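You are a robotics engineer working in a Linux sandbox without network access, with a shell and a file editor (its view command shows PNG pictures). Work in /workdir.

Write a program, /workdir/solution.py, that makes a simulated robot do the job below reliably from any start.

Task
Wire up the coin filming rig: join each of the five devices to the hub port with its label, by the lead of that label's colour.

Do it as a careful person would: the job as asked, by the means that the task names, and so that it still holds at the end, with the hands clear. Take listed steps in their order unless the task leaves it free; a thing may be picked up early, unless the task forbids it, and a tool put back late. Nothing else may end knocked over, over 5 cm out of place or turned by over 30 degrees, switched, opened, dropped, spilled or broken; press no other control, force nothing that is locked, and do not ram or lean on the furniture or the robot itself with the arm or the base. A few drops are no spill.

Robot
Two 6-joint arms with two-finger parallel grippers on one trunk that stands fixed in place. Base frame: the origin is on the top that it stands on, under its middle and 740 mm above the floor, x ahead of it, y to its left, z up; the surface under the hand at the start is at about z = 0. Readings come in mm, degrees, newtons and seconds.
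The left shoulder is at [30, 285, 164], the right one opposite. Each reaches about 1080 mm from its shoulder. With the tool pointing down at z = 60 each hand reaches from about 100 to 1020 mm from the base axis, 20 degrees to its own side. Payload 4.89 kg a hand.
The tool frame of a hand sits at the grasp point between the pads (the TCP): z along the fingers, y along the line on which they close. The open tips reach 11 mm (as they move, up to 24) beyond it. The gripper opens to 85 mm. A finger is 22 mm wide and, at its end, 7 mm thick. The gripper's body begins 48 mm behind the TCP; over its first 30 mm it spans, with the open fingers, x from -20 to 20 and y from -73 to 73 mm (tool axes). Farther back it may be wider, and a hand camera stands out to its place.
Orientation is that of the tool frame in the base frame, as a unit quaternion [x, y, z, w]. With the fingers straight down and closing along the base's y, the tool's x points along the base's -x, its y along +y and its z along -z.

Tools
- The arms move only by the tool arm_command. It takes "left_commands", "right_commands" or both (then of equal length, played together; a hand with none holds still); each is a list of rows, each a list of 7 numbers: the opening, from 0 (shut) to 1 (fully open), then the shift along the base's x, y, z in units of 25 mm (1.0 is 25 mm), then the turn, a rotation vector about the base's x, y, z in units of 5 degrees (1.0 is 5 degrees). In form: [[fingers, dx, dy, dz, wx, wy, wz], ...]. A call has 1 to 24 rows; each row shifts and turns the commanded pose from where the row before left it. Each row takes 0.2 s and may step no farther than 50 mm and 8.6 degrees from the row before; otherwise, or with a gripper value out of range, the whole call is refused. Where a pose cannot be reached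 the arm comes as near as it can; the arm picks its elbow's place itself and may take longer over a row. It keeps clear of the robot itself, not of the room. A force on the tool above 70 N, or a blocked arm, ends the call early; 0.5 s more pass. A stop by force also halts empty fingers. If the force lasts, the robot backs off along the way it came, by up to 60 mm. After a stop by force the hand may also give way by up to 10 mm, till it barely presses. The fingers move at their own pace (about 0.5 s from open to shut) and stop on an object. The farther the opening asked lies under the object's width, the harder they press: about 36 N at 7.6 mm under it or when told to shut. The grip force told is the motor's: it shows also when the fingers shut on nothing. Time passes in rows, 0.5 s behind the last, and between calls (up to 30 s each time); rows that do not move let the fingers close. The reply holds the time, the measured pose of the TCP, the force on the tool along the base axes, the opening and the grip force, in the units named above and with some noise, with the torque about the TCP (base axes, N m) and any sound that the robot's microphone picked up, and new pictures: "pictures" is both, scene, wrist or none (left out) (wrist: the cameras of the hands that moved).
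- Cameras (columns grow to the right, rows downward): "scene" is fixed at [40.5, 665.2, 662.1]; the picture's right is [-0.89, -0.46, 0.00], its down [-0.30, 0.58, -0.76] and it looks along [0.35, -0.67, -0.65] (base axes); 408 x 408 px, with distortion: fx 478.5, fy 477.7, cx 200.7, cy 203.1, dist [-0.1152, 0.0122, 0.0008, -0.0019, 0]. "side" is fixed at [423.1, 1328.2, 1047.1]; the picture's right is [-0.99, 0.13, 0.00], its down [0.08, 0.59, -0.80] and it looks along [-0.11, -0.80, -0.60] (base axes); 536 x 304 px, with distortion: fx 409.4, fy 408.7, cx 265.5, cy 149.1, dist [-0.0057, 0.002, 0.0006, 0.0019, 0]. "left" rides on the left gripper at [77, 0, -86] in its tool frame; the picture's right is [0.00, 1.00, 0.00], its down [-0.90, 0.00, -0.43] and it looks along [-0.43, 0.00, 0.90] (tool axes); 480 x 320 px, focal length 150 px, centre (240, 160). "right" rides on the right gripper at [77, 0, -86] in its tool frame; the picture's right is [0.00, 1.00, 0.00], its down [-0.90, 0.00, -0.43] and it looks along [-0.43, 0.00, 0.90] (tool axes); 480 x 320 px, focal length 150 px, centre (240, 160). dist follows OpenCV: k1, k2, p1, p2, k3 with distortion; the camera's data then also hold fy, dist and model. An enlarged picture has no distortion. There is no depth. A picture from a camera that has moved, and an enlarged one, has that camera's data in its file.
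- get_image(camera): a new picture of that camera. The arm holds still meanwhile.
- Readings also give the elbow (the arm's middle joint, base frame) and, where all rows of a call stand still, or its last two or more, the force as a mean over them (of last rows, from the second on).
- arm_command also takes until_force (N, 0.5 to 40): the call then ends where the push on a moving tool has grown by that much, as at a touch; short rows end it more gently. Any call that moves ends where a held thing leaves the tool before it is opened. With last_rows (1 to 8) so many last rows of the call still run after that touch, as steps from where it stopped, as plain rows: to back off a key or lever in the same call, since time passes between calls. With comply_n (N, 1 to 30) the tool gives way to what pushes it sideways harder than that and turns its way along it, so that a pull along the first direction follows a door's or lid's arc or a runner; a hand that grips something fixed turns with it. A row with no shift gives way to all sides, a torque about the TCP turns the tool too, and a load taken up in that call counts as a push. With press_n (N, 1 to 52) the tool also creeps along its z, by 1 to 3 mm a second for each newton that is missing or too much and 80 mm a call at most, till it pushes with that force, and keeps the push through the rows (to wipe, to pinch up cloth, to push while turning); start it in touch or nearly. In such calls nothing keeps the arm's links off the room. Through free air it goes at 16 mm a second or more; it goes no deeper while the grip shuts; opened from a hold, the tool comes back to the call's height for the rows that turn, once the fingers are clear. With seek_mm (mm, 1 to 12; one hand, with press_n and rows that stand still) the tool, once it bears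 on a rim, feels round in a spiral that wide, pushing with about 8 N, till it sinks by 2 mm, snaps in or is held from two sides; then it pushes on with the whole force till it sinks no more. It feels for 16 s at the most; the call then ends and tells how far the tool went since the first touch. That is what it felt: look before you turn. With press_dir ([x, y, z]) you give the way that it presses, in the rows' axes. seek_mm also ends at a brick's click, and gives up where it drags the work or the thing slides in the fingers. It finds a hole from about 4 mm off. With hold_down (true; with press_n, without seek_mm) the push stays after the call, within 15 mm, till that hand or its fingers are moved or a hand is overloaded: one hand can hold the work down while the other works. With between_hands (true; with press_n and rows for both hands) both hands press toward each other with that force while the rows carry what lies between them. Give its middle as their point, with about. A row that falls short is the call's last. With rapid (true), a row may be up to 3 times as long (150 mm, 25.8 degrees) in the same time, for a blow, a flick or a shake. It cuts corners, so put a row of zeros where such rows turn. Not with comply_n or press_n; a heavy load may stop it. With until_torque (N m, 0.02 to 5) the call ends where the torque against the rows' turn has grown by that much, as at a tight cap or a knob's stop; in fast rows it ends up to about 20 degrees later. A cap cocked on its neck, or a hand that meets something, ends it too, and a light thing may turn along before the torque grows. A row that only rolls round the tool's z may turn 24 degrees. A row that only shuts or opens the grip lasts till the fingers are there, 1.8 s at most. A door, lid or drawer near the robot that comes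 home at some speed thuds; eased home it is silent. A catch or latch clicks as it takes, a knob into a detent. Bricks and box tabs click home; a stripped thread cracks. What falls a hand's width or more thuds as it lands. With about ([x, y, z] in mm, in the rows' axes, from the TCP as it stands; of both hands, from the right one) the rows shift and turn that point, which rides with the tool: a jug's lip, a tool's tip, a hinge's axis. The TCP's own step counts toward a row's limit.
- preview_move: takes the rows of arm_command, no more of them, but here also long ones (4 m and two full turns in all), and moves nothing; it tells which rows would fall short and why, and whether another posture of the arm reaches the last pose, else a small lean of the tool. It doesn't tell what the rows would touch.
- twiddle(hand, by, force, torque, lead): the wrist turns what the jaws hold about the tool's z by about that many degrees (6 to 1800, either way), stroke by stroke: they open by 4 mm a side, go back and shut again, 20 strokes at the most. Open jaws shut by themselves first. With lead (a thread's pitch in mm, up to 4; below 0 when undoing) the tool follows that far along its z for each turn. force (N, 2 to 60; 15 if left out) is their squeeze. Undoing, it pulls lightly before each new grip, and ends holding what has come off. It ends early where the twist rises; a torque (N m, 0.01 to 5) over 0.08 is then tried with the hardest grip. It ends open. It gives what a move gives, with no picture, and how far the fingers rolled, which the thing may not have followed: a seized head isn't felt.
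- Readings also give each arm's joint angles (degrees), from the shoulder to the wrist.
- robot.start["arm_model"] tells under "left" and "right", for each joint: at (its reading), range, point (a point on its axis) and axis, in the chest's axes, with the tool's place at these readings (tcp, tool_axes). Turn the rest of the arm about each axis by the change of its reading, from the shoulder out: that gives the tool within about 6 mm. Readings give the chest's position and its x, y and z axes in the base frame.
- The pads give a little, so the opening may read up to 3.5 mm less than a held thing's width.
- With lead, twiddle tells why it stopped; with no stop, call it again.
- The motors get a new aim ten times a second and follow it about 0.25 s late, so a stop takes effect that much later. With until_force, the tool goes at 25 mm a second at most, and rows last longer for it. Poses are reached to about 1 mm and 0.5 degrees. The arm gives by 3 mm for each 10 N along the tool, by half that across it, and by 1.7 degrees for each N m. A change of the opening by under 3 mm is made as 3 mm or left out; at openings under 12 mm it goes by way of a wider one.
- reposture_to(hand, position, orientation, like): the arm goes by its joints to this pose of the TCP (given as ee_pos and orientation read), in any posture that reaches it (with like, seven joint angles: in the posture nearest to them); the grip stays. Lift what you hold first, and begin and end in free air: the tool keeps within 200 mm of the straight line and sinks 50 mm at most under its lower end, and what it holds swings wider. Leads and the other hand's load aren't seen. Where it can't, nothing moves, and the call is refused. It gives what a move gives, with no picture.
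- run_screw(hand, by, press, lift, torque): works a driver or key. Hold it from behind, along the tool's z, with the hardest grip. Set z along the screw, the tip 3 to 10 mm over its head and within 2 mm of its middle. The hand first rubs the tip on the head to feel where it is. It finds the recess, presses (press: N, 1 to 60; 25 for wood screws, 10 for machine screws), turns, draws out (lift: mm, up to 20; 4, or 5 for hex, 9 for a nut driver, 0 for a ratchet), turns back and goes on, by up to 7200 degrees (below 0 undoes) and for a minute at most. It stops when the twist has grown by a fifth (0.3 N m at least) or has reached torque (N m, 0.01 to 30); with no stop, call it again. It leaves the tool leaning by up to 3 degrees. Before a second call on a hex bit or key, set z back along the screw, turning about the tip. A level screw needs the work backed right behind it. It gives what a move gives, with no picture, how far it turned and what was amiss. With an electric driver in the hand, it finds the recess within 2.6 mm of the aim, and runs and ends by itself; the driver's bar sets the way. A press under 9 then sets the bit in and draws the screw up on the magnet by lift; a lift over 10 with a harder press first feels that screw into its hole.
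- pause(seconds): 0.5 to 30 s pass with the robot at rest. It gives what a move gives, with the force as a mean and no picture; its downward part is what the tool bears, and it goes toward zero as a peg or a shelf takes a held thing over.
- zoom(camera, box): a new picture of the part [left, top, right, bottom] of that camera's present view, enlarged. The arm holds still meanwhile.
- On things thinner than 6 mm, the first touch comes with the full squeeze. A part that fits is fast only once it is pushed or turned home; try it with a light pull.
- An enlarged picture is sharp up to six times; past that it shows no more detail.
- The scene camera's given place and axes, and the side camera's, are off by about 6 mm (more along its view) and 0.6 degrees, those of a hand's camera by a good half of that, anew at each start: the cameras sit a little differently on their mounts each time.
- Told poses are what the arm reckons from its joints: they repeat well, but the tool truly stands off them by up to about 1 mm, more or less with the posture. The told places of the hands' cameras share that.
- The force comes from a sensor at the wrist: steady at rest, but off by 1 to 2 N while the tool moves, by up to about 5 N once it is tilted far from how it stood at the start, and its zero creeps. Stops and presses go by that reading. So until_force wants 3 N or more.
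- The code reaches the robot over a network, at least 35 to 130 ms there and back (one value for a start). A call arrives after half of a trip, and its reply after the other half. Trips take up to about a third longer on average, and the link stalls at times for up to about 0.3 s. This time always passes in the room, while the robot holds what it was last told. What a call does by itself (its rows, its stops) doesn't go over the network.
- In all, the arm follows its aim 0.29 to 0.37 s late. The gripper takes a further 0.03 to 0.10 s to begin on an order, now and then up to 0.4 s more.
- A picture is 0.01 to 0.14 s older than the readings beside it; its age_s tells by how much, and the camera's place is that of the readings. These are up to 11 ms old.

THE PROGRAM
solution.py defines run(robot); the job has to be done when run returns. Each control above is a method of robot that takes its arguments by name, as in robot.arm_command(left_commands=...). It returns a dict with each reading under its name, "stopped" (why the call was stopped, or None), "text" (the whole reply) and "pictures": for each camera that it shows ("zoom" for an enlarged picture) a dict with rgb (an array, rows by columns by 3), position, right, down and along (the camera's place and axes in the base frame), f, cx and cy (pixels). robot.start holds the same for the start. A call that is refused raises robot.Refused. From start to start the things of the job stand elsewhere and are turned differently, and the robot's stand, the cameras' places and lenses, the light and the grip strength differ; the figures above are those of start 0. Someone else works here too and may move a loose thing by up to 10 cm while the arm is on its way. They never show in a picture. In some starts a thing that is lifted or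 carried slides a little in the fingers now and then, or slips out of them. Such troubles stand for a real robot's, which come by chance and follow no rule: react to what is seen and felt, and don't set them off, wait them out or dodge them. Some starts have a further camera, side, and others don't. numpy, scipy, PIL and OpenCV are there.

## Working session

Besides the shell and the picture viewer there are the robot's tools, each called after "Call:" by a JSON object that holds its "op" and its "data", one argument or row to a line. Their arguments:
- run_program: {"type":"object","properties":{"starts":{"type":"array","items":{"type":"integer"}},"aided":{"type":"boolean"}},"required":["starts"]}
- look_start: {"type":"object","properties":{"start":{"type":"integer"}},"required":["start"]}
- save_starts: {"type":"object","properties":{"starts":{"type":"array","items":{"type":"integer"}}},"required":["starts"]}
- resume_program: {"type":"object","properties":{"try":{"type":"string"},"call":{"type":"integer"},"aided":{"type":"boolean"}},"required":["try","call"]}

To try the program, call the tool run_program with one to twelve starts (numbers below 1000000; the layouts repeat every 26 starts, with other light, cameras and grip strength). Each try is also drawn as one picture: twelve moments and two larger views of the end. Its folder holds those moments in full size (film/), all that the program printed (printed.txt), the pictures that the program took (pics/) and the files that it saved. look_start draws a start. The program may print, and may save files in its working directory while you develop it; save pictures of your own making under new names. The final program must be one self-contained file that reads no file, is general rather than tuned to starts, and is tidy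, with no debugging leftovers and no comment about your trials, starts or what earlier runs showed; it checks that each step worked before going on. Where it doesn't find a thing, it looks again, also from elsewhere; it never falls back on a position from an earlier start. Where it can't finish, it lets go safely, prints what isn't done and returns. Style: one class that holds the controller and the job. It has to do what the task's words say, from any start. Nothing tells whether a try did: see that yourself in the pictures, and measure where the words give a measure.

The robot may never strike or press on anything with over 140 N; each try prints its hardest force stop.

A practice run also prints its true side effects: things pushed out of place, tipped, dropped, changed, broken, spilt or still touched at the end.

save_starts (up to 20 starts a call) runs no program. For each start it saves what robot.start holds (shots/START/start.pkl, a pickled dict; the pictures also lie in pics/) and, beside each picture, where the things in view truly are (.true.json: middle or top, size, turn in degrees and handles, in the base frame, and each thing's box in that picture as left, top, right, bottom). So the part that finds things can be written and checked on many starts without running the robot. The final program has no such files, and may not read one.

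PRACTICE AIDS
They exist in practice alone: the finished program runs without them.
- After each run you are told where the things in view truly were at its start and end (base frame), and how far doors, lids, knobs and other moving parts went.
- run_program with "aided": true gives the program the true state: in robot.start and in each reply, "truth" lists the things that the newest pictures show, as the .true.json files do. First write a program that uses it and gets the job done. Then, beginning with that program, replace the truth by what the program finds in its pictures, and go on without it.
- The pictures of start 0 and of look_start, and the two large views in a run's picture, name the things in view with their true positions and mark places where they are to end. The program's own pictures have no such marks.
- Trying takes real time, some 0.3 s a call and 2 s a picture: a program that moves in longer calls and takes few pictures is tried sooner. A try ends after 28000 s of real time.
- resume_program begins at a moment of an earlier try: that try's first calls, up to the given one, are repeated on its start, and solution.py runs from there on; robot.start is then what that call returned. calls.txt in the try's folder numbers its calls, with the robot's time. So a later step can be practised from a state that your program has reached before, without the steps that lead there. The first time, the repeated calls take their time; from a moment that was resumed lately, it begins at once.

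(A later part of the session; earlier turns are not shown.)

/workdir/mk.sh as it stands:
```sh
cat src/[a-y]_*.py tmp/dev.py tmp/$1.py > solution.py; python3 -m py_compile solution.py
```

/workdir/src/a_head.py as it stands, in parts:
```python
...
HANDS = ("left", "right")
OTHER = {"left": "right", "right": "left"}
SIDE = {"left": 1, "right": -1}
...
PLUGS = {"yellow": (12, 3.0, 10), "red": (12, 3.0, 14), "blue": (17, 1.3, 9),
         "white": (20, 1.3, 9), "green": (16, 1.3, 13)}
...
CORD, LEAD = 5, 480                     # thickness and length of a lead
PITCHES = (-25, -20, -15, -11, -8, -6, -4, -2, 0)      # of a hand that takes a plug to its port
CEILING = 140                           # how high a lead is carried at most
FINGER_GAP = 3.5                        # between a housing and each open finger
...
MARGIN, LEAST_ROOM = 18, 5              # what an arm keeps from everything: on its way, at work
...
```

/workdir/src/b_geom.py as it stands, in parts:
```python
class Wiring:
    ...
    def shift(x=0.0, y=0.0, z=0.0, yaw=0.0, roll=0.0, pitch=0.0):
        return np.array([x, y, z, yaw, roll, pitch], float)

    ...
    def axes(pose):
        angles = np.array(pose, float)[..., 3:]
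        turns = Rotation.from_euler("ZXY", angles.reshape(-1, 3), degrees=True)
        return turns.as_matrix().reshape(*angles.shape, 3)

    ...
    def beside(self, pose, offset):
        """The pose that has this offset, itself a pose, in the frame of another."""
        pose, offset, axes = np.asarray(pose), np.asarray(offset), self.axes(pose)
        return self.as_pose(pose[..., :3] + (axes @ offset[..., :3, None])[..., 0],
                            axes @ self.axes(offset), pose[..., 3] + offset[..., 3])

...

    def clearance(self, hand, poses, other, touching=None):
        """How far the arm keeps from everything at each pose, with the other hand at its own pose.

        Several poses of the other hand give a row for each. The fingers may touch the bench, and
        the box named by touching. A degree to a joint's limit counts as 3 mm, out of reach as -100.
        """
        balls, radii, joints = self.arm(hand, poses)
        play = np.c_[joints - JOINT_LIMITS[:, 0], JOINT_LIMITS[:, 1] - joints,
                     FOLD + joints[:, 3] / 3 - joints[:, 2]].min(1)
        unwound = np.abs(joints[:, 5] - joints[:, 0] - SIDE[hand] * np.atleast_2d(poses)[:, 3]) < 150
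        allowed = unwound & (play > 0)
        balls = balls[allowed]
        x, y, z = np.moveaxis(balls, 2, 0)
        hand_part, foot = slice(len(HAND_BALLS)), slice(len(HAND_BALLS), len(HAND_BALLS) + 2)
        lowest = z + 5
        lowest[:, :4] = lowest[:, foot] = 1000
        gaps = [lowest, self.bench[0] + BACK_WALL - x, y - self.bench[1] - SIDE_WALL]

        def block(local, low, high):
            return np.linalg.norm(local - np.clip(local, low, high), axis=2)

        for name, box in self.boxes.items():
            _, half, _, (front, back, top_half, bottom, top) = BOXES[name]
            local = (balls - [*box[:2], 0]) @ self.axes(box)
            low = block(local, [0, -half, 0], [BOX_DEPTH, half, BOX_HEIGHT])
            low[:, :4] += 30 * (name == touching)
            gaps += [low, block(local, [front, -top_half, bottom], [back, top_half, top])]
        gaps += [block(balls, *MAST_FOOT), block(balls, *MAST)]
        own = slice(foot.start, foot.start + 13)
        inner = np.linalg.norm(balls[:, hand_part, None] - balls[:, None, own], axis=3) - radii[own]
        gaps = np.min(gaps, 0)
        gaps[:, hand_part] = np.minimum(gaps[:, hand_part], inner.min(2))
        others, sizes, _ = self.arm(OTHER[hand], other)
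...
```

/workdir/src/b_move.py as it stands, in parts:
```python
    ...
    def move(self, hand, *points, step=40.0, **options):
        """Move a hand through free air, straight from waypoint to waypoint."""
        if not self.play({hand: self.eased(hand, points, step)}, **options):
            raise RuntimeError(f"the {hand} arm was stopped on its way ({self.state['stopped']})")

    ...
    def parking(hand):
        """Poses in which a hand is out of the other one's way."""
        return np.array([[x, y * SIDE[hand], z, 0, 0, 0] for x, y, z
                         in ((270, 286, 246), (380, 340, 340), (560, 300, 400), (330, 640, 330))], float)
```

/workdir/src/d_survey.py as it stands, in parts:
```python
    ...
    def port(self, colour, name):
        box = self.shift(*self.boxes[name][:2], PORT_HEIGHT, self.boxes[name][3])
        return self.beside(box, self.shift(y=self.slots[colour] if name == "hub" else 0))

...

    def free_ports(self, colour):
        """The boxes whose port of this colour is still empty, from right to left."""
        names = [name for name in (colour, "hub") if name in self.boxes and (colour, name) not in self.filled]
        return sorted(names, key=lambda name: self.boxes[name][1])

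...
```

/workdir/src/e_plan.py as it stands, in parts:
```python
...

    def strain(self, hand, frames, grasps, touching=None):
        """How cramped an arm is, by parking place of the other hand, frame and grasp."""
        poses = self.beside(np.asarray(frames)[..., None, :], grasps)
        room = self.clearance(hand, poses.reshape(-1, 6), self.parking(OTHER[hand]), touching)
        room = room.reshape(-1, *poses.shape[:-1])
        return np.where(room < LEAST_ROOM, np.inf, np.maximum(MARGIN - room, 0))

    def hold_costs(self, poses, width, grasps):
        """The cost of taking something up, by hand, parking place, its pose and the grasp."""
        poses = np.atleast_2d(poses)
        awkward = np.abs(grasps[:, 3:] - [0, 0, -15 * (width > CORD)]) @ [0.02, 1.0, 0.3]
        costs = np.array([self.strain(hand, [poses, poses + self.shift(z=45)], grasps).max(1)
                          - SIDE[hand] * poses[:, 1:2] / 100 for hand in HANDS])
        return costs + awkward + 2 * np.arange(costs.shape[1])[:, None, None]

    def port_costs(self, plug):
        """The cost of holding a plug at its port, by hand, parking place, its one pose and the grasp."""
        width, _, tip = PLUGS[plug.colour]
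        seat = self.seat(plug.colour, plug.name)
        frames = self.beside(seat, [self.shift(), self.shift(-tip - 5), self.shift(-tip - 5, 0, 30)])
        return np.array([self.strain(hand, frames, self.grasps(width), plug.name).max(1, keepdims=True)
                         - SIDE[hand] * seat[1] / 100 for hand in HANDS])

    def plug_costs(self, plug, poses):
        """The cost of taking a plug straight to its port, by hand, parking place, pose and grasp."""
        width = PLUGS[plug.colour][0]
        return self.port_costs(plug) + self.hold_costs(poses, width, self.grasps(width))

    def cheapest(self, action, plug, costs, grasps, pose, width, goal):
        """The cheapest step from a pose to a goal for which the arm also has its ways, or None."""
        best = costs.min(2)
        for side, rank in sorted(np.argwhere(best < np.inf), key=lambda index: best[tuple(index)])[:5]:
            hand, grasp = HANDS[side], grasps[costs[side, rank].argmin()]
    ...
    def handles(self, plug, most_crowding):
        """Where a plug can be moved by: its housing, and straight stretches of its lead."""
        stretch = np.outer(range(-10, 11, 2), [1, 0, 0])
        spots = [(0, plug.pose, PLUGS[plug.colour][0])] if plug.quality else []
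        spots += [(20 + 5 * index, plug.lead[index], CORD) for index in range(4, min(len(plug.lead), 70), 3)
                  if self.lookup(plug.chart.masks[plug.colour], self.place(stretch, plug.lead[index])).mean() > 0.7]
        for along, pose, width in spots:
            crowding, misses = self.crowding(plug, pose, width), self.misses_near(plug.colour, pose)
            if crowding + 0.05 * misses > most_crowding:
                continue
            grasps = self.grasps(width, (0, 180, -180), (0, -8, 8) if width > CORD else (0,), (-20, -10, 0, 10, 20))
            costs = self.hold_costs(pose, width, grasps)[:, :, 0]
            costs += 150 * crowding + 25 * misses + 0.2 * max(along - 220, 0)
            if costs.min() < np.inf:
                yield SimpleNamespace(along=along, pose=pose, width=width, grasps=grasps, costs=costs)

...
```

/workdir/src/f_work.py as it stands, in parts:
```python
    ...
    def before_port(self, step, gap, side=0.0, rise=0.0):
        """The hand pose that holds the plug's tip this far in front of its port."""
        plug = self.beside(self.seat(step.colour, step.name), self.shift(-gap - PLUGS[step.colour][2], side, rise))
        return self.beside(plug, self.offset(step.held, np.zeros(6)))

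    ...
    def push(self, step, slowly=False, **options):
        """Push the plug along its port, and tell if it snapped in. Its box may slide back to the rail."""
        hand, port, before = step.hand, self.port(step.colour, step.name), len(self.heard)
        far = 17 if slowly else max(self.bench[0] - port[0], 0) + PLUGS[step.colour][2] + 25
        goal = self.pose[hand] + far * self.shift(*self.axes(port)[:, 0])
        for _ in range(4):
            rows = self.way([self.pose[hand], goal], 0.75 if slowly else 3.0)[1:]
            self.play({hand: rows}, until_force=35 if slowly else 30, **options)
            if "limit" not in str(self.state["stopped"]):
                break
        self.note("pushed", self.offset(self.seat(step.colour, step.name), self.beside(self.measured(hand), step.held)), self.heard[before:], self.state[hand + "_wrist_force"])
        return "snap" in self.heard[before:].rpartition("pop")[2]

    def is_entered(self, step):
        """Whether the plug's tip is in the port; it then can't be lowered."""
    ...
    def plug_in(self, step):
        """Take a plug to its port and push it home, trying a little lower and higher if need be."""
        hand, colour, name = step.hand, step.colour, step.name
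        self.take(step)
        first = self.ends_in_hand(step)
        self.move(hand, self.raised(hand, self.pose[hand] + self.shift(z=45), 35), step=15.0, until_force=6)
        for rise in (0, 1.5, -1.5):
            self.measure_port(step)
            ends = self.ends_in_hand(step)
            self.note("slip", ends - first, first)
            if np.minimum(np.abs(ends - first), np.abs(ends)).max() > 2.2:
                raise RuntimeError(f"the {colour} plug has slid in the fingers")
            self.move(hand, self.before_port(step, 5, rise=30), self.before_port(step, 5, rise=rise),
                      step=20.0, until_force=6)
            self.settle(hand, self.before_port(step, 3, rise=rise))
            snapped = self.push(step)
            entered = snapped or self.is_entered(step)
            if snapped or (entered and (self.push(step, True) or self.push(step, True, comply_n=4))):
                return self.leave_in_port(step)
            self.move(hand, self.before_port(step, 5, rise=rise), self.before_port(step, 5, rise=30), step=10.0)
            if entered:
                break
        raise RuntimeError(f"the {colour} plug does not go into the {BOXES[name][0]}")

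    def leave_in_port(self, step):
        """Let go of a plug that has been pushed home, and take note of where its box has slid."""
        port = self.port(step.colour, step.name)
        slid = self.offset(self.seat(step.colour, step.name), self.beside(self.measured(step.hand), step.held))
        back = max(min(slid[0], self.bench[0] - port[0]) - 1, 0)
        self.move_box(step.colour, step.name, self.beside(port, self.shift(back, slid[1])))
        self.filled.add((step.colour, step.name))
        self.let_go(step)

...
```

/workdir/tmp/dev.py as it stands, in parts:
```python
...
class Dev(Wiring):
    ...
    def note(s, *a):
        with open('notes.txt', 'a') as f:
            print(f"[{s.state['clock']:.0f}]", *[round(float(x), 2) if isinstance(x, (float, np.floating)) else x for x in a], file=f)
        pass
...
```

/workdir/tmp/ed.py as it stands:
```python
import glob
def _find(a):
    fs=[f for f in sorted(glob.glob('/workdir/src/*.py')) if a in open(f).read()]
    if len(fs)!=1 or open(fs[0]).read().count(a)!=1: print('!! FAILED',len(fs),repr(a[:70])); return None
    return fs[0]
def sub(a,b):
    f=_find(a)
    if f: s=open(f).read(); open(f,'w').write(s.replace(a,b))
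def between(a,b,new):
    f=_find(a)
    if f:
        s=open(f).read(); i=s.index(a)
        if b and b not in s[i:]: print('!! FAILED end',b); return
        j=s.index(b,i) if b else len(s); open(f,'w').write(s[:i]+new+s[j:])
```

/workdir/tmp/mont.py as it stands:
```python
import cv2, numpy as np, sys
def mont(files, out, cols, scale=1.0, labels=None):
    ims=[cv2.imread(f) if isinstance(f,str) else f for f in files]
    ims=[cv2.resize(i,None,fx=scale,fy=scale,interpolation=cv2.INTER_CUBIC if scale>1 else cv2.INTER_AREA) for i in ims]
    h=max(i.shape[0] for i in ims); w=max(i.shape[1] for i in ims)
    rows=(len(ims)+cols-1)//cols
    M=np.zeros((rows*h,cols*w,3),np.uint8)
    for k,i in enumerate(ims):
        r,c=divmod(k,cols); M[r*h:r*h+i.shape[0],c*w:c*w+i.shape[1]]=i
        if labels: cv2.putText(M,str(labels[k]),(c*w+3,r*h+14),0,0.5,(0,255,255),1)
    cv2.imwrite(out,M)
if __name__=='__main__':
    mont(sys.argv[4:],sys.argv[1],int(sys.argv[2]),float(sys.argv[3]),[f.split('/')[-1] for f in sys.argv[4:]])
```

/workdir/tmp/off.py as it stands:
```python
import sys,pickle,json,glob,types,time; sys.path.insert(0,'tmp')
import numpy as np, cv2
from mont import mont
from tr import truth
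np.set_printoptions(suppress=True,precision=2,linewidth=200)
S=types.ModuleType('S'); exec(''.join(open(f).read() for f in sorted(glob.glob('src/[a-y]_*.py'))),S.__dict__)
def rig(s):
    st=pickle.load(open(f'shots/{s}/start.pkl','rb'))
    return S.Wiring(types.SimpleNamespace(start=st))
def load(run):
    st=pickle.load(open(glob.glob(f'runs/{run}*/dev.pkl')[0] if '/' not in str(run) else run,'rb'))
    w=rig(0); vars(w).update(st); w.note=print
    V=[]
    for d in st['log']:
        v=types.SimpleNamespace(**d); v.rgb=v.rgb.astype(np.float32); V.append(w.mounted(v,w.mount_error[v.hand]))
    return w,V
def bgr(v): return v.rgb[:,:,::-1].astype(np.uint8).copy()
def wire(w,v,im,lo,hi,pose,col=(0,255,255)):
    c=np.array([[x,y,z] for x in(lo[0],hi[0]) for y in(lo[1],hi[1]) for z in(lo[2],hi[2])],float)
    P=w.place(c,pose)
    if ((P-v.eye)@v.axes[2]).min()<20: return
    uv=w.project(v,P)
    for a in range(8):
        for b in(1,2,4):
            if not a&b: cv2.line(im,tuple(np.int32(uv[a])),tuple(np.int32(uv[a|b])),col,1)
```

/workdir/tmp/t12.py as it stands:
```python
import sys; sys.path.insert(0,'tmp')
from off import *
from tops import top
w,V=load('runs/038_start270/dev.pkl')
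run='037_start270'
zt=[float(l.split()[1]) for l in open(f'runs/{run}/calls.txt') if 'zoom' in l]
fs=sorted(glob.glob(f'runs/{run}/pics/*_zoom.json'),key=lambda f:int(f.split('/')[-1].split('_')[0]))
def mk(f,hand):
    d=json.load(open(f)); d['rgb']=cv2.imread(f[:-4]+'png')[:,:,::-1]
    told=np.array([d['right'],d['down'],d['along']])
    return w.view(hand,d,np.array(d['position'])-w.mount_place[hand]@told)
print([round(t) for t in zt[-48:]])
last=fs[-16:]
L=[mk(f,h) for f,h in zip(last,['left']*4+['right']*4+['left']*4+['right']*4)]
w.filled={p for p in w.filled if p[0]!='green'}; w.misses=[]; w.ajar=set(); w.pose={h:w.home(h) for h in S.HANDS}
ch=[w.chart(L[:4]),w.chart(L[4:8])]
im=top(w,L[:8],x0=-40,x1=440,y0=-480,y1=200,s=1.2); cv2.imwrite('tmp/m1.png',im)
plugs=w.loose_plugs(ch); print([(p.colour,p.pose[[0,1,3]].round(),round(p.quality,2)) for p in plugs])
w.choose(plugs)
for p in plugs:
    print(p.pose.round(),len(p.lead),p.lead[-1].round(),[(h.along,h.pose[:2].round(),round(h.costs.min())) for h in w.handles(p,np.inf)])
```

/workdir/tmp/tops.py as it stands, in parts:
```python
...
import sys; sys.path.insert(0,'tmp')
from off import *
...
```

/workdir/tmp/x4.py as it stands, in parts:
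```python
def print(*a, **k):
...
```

View /workdir/tmp/m1.png

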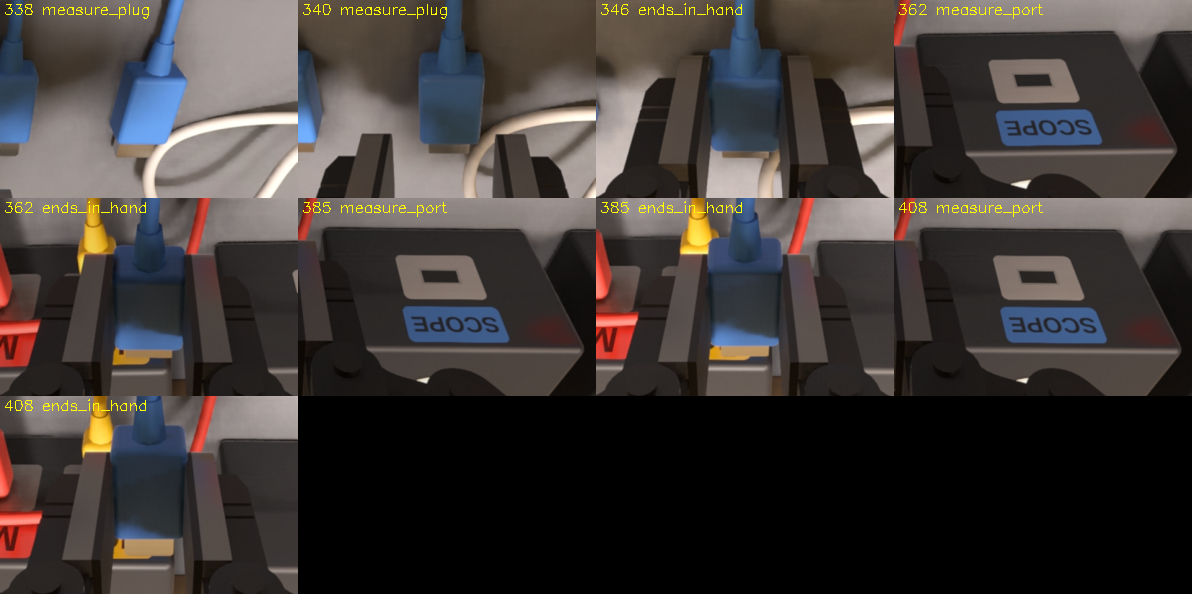

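```bash
cd /workdir; rm -rf tmp/src_v5; cp -r src tmp/src_v5; cat > tmp/p.py <<'E'
from ed import *
sub("(560, 300, 400), (330, 640, 330))]","(560, 300, 400), (290, -20, 440))]")
sub('''            grasps = self.grasps(width, (0, 180, -180), (0, -8, 8) if width > CORD else (0,), (-20, -10, 0, 10, 20))
''','''            grasps = self.grasps(width, (0, 180, -180), (0, -8, 8) if width > CORD else (0,), HANDLE_PITCHES)
''')
sub('''CEILING = 140 ''','''HANDLE_PITCHES = (-35, -20, -10, 0, 10, 20, 35)        # of a hand that only moves a plug or a lead
CEILING = 140 ''')
sub('''    def clearance(self, hand, poses, other, touching=None):''','''    def clearance(self, hand, poses, other, touching=None, slid=0.0):''')
sub('''        Several poses of the other hand give a row for each. The fingers may touch the bench, and
        the box named by touching. A degree to a joint's limit counts as 3 mm, out of reach as -100.
''','''        Several poses of the other hand give a row for each. The fingers may touch the bench, and
        the box named by touching, which is taken to have slid back by so much. A degree to a
        joint's limit counts as 3 mm, out of reach as -100.
''')
sub('''            local = (balls - [*box[:2], 0]) @ self.axes(box)
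''','''            local = (balls - [*box[:2], 0]) @ self.axes(box) - [slid * (name == touching), 0, 0]
''')
sub('''    def strain(self, hand, frames, grasps, touching=None):''','''    def strain(self, hand, frames, grasps, touching=None, slid=0.0):''')
sub('''self.parking(OTHER[hand]), touching)''','''self.parking(OTHER[hand]), touching, slid)''')
between('''    def port_costs(self, plug):''','''    def plug_costs(''','''    def port_costs(self, plug):
        """The cost of holding a plug at its port, by hand, parking place, its one pose and the grasp.

        The push may slide the box back to the rail, so the arm should have room to follow it.
        """
        width, _, tip = PLUGS[plug.colour]
        seat, grasps = self.seat(plug.colour, plug.name), self.grasps(width)
        slid = self.to_rail(plug.colour, plug.name) + 4
        frames = self.beside(seat, [self.shift(), self.shift(-tip - 5), self.shift(-tip - 5, 0, 30)])
        costs = []
        for hand in HANDS:
            near = self.strain(hand, frames, grasps, plug.name).max(1, keepdims=True)
            far = self.strain(hand, self.beside(seat, [self.shift(slid)]), grasps, plug.name, slid)
            costs.append(np.maximum(near, np.minimum(far, 35)) - SIDE[hand] * seat[1] / 100)
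        return np.array(costs)

''')
sub('''    def free_ports(self, colour):''','''    def to_rail(self, colour, name):
        """How far a port can be pushed back before its box stands against the rail behind the row."""
        return max(self.bench[0] - self.port(colour, name)[0], 0)

    def free_ports(self, colour):''')
sub('''max(self.bench[0] - port[0], 0) + PLUGS[step.colour][2] + 25''','''self.to_rail(step.colour, step.name) + PLUGS[step.colour][2] + 25''')
sub('''        back = max(min(slid[0], self.bench[0] - port[0]) - 1, 0)''','''        back = max(min(slid[0], self.to_rail(step.colour, step.name)) - 1, 0)''')
sub('''.max() > 2.2:''','''.max() > (1.3 if rise else 2.2):''')
sub('''            self.move(hand, self.before_port(step, 5, rise=rise), self.before_port(step, 5, rise=30), step=10.0)
            if entered:
                break
''','''            self.move(hand, self.before_port(step, 5, rise=rise), step=10.0)
            if entered and self.is_entered(step):
                # The plug is stuck and its box has come along: put that back, to be pressed again.
                self.note("stuck")
                self.push(step)
                self.in_doubt = True
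                return self.leave_in_port(step)
            self.move(hand, self.before_port(step, 5, rise=30), step=10.0)
            if entered:
                break
''')
E
cd tmp && python3 p.py; cd ..; python3 tmp/t12.py; cat > tmp/t16.py <<'E'
# port choices at the start poses of the logged runs, for the end boxes
import sys,re; sys.path.insert(0,'tmp')
from off import *
w,V=load('runs/038_start270/dev.pkl'); seen=set()
for f in sorted(glob.glob('runs/02[5-9]_*/notes.txt')+glob.glob('runs/03[048]_*/notes.txt')):
    lay=int(f.split('start')[1].split('/')[0])%26; l=open(f).readline()
    if lay in seen or '{' not in l: continue
    seen.add(lay); d=eval(l[l.index('{'):l.index('}')+1]); w.bench=np.array(re.search(r"\} \[(.*?)\]",l).group(1).split(),float)
    w.boxes={n:w.shift(*d[n[0]][:2],26,d[n[0]][2]) for n in S.BOXES}; out=[]
    for c in S.COLOURS:
        for n in (c,'hub'):
            C=w.port_costs(types.SimpleNamespace(colour=c,name=n))[:,:,0]; i=np.unravel_index(C.argmin(),C.shape)
            if c in('yellow','green') and n==c or C.min()>20: out.append(f"{c[0]}{n[0]} gap{w.to_rail(c,n):.0f} {'LR'[i[0]]} park{i[1]} p{S.PITCHES[i[2]]} cost{C.min():.0f} n{(C<25).sum()}")
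    print(lay,' | '.join(out))
E
python3 tmp/t16.py
```

```text
[492, 492, 492, 492, 492, 492, 492, 492, 522, 522, 522, 522, 526, 526, 526, 526, 558, 558, 558, 558, 558, 558, 558, 558, 588, 588, 588, 588, 592, 592, 592, 592, 625, 625, 625, 625, 625, 625, 625, 625, 650, 650, 650, 650, 658, 658, 658, 658]
[('green', array([ 173., -291.,  -56.]), np.float64(2.4)), ('green', array([ 135., -316.,  -57.]), np.float64(2.4))]
plan plug_step green hub [ 173. -291.  -56.] 2.3992565870285034 0.028953576 (16, 'left', array([  0.,   0., -15.]), array([290.,  20.]), array([ 173., -291.,  -56.]), array([385., -15.,  -0.]))
[ 173. -291.    6.  -56.    1.   -0.] 37 [  65. -123.    6.  -48.    0.    0.] [(0, array([ 173., -291.]), 15), (40, array([ 151., -258.]), 9), (55, array([ 143., -245.]), 8), (70, array([ 135., -233.]), 8), (85, array([ 127., -220.]), 8), (100, array([ 118., -207.]), 8), (115, array([ 111., -194.]), 8), (130, array([ 103., -181.]), 8), (145, array([  96., -168.]), 9), (160, array([  89., -155.]), 11), (175, array([  81., -142.]), 10), (190, array([  72., -131.]), 10)]
[ 135. -316.    6.  -57.   -0.   -0.] 20 [  71. -221.    6.  -57.    0.    0.] [(115, array([  71., -221.]), 24)]
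1 yy gap22 R park2 p-2 cost13 n6 | yh gap0 L park0 p-25 cost34 n0 | gg gap11 L park2 p-15 cost5 n18
11 yy gap60 L park0 p-2 cost7 n16 | gg gap1 R park0 p-8 cost6 n23
17 yy gap7 L park0 p-2 cost7 n17 | gg gap17 L park2 p-4 cost14 n3
2 yy gap0 L park0 p-6 cost2 n38 | gg gap0 L park2 p-15 cost3 n23
3 yy gap9 L park0 p-8 cost2 n34 | gg gap16 R park0 p-4 cost7 n16
4 yy gap5 L park0 p-8 cost1 n34 | gg gap8 R park0 p-4 cost7 n23
5 yy gap45 L park0 p0 cost7 n17 | gg gap17 L park1 p-20 cost3 n27
7 yy gap18 L park0 p-6 cost3 n30 | gg gap8 R park0 p-4 cost7 n23
10 yy gap16 L park0 p-4 cost3 n28 | gg gap1 L park1 p-25 cost3 n30
12 yy gap3 L park0 p-8 cost1 n36 | gg gap7 R park0 p-8 cost6 n19
13 yy gap29 L park0 p-4 cost4 n30 | gg gap15 R park0 p-4 cost7 n15
14 yy gap8 L park0 p-8 cost1 n37 | gg gap1 R park0 p-8 cost6 n23
15 yy gap1 L park0 p-6 cost2 n38 | gg gap3 L park2 p-15 cost4 n25
18 yy gap0 L park0 p-8 cost1 n36 | gg gap15 R park0 p-4 cost7 n19
8 yy gap21 L park0 p-8 cost2 n39 | gg gap2 L park2 p-15 cost5 n24
9 yy gap1 L park0 p-6 cost2 n37 | gg gap13 L park1 p-20 cost3 n27
16 yy gap36 L park0 p-2 cost5 n18 | gg gap1 L park1 p-25 cost3 n31
19 yy gap1 L park0 p-6 cost2 n37 | yh gap1 L park0 p-25 cost34 n0 | gg gap42 L park1 p-25 cost3 n31
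20 yy gap18 L park0 p-11 cost1 n37 | gg gap2 R park0 p-8 cost6 n23
21 yy gap1 L park0 p-8 cost1 n36 | yh gap8 L park0 p-25 cost35 n0 | gg gap28 R park0 p-4 cost7 n12
22 yy gap0 L park0 p-8 cost1 n36 | gg gap0 R park0 p-8 cost6 n23
23 yy gap1 L park0 p-8 cost1 n36 | gg gap1 R park0 p-8 cost6 n23
24 yy gap1 L park0 p-8 cost1 n36 | gg gap39 L park2 p-8 cost14 n6
25 yy gap54 L park0 p-2 cost6 n20 | gg gap21 R park0 p-4 cost7 n14
0 yy gap22 L park0 p-6 cost3 n37 | gg gap12 R park0 p-4 cost7 n19
6 yy gap15 L park0 p-6 cost3 n37 | gg gap39 L park2 p-8 cost14 n5
```

```bash
cd /workdir; cat > tmp/p.py <<'E'
from ed import *
between('''    def strain(self, hand, frames''','''    def hold_costs(''','''    def rooms(self, hand, frames, grasps, touching=None, slid=0.0):
        """The clearance of an arm, by parking place of the other hand, frame and grasp."""
        poses = self.beside(np.asarray(frames)[..., None, :], grasps)
        rooms = self.clearance(hand, poses.reshape(-1, 6), self.parking(OTHER[hand]), touching, slid)
        return rooms.reshape(-1, *poses.shape[:-1])

    def strain(self, hand, frames, grasps, touching=None):
        """How cramped an arm is, by parking place of the other hand, frame and grasp."""
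        rooms = self.rooms(hand, frames, grasps, touching)
        return np.where(rooms < LEAST_ROOM, np.inf, np.maximum(MARGIN - rooms, 0))

''')
sub('''            near = self.strain(hand, frames, grasps, plug.name).max(1, keepdims=True)
            far = self.strain(hand, self.beside(seat, [self.shift(slid)]), grasps, plug.name, slid)
            costs.append(np.maximum(near, np.minimum(far, 35)) - SIDE[hand] * seat[1] / 100)
''','''            last_room = self.rooms(hand, self.beside(seat, [self.shift(slid)]), grasps, plug.name, slid)
            costs.append(self.strain(hand, frames, grasps, plug.name).max(1, keepdims=True)
                         + np.clip(3 * (LEAST_ROOM + 2 - last_room), 0, 35) - SIDE[hand] * seat[1] / 100)
''')
E
cd tmp && python3 p.py; cd ..; python3 tmp/t16.py | grep -E "h gap|^(6|24|17|0) "; sh mk.sh x4
```

```text
17 yy gap7 L park0 p-2 cost7 n17 | gg gap17 L park2 p-4 cost14 n3
24 yy gap1 L park0 p-8 cost1 n36 | gg gap39 L park2 p-8 cost14 n6
0 yy gap22 L park0 p-6 cost3 n37 | gg gap12 R park0 p-4 cost7 n19
6 yy gap15 L park0 p-6 cost3 n37 | gg gap39 L park2 p-8 cost14 n5
```

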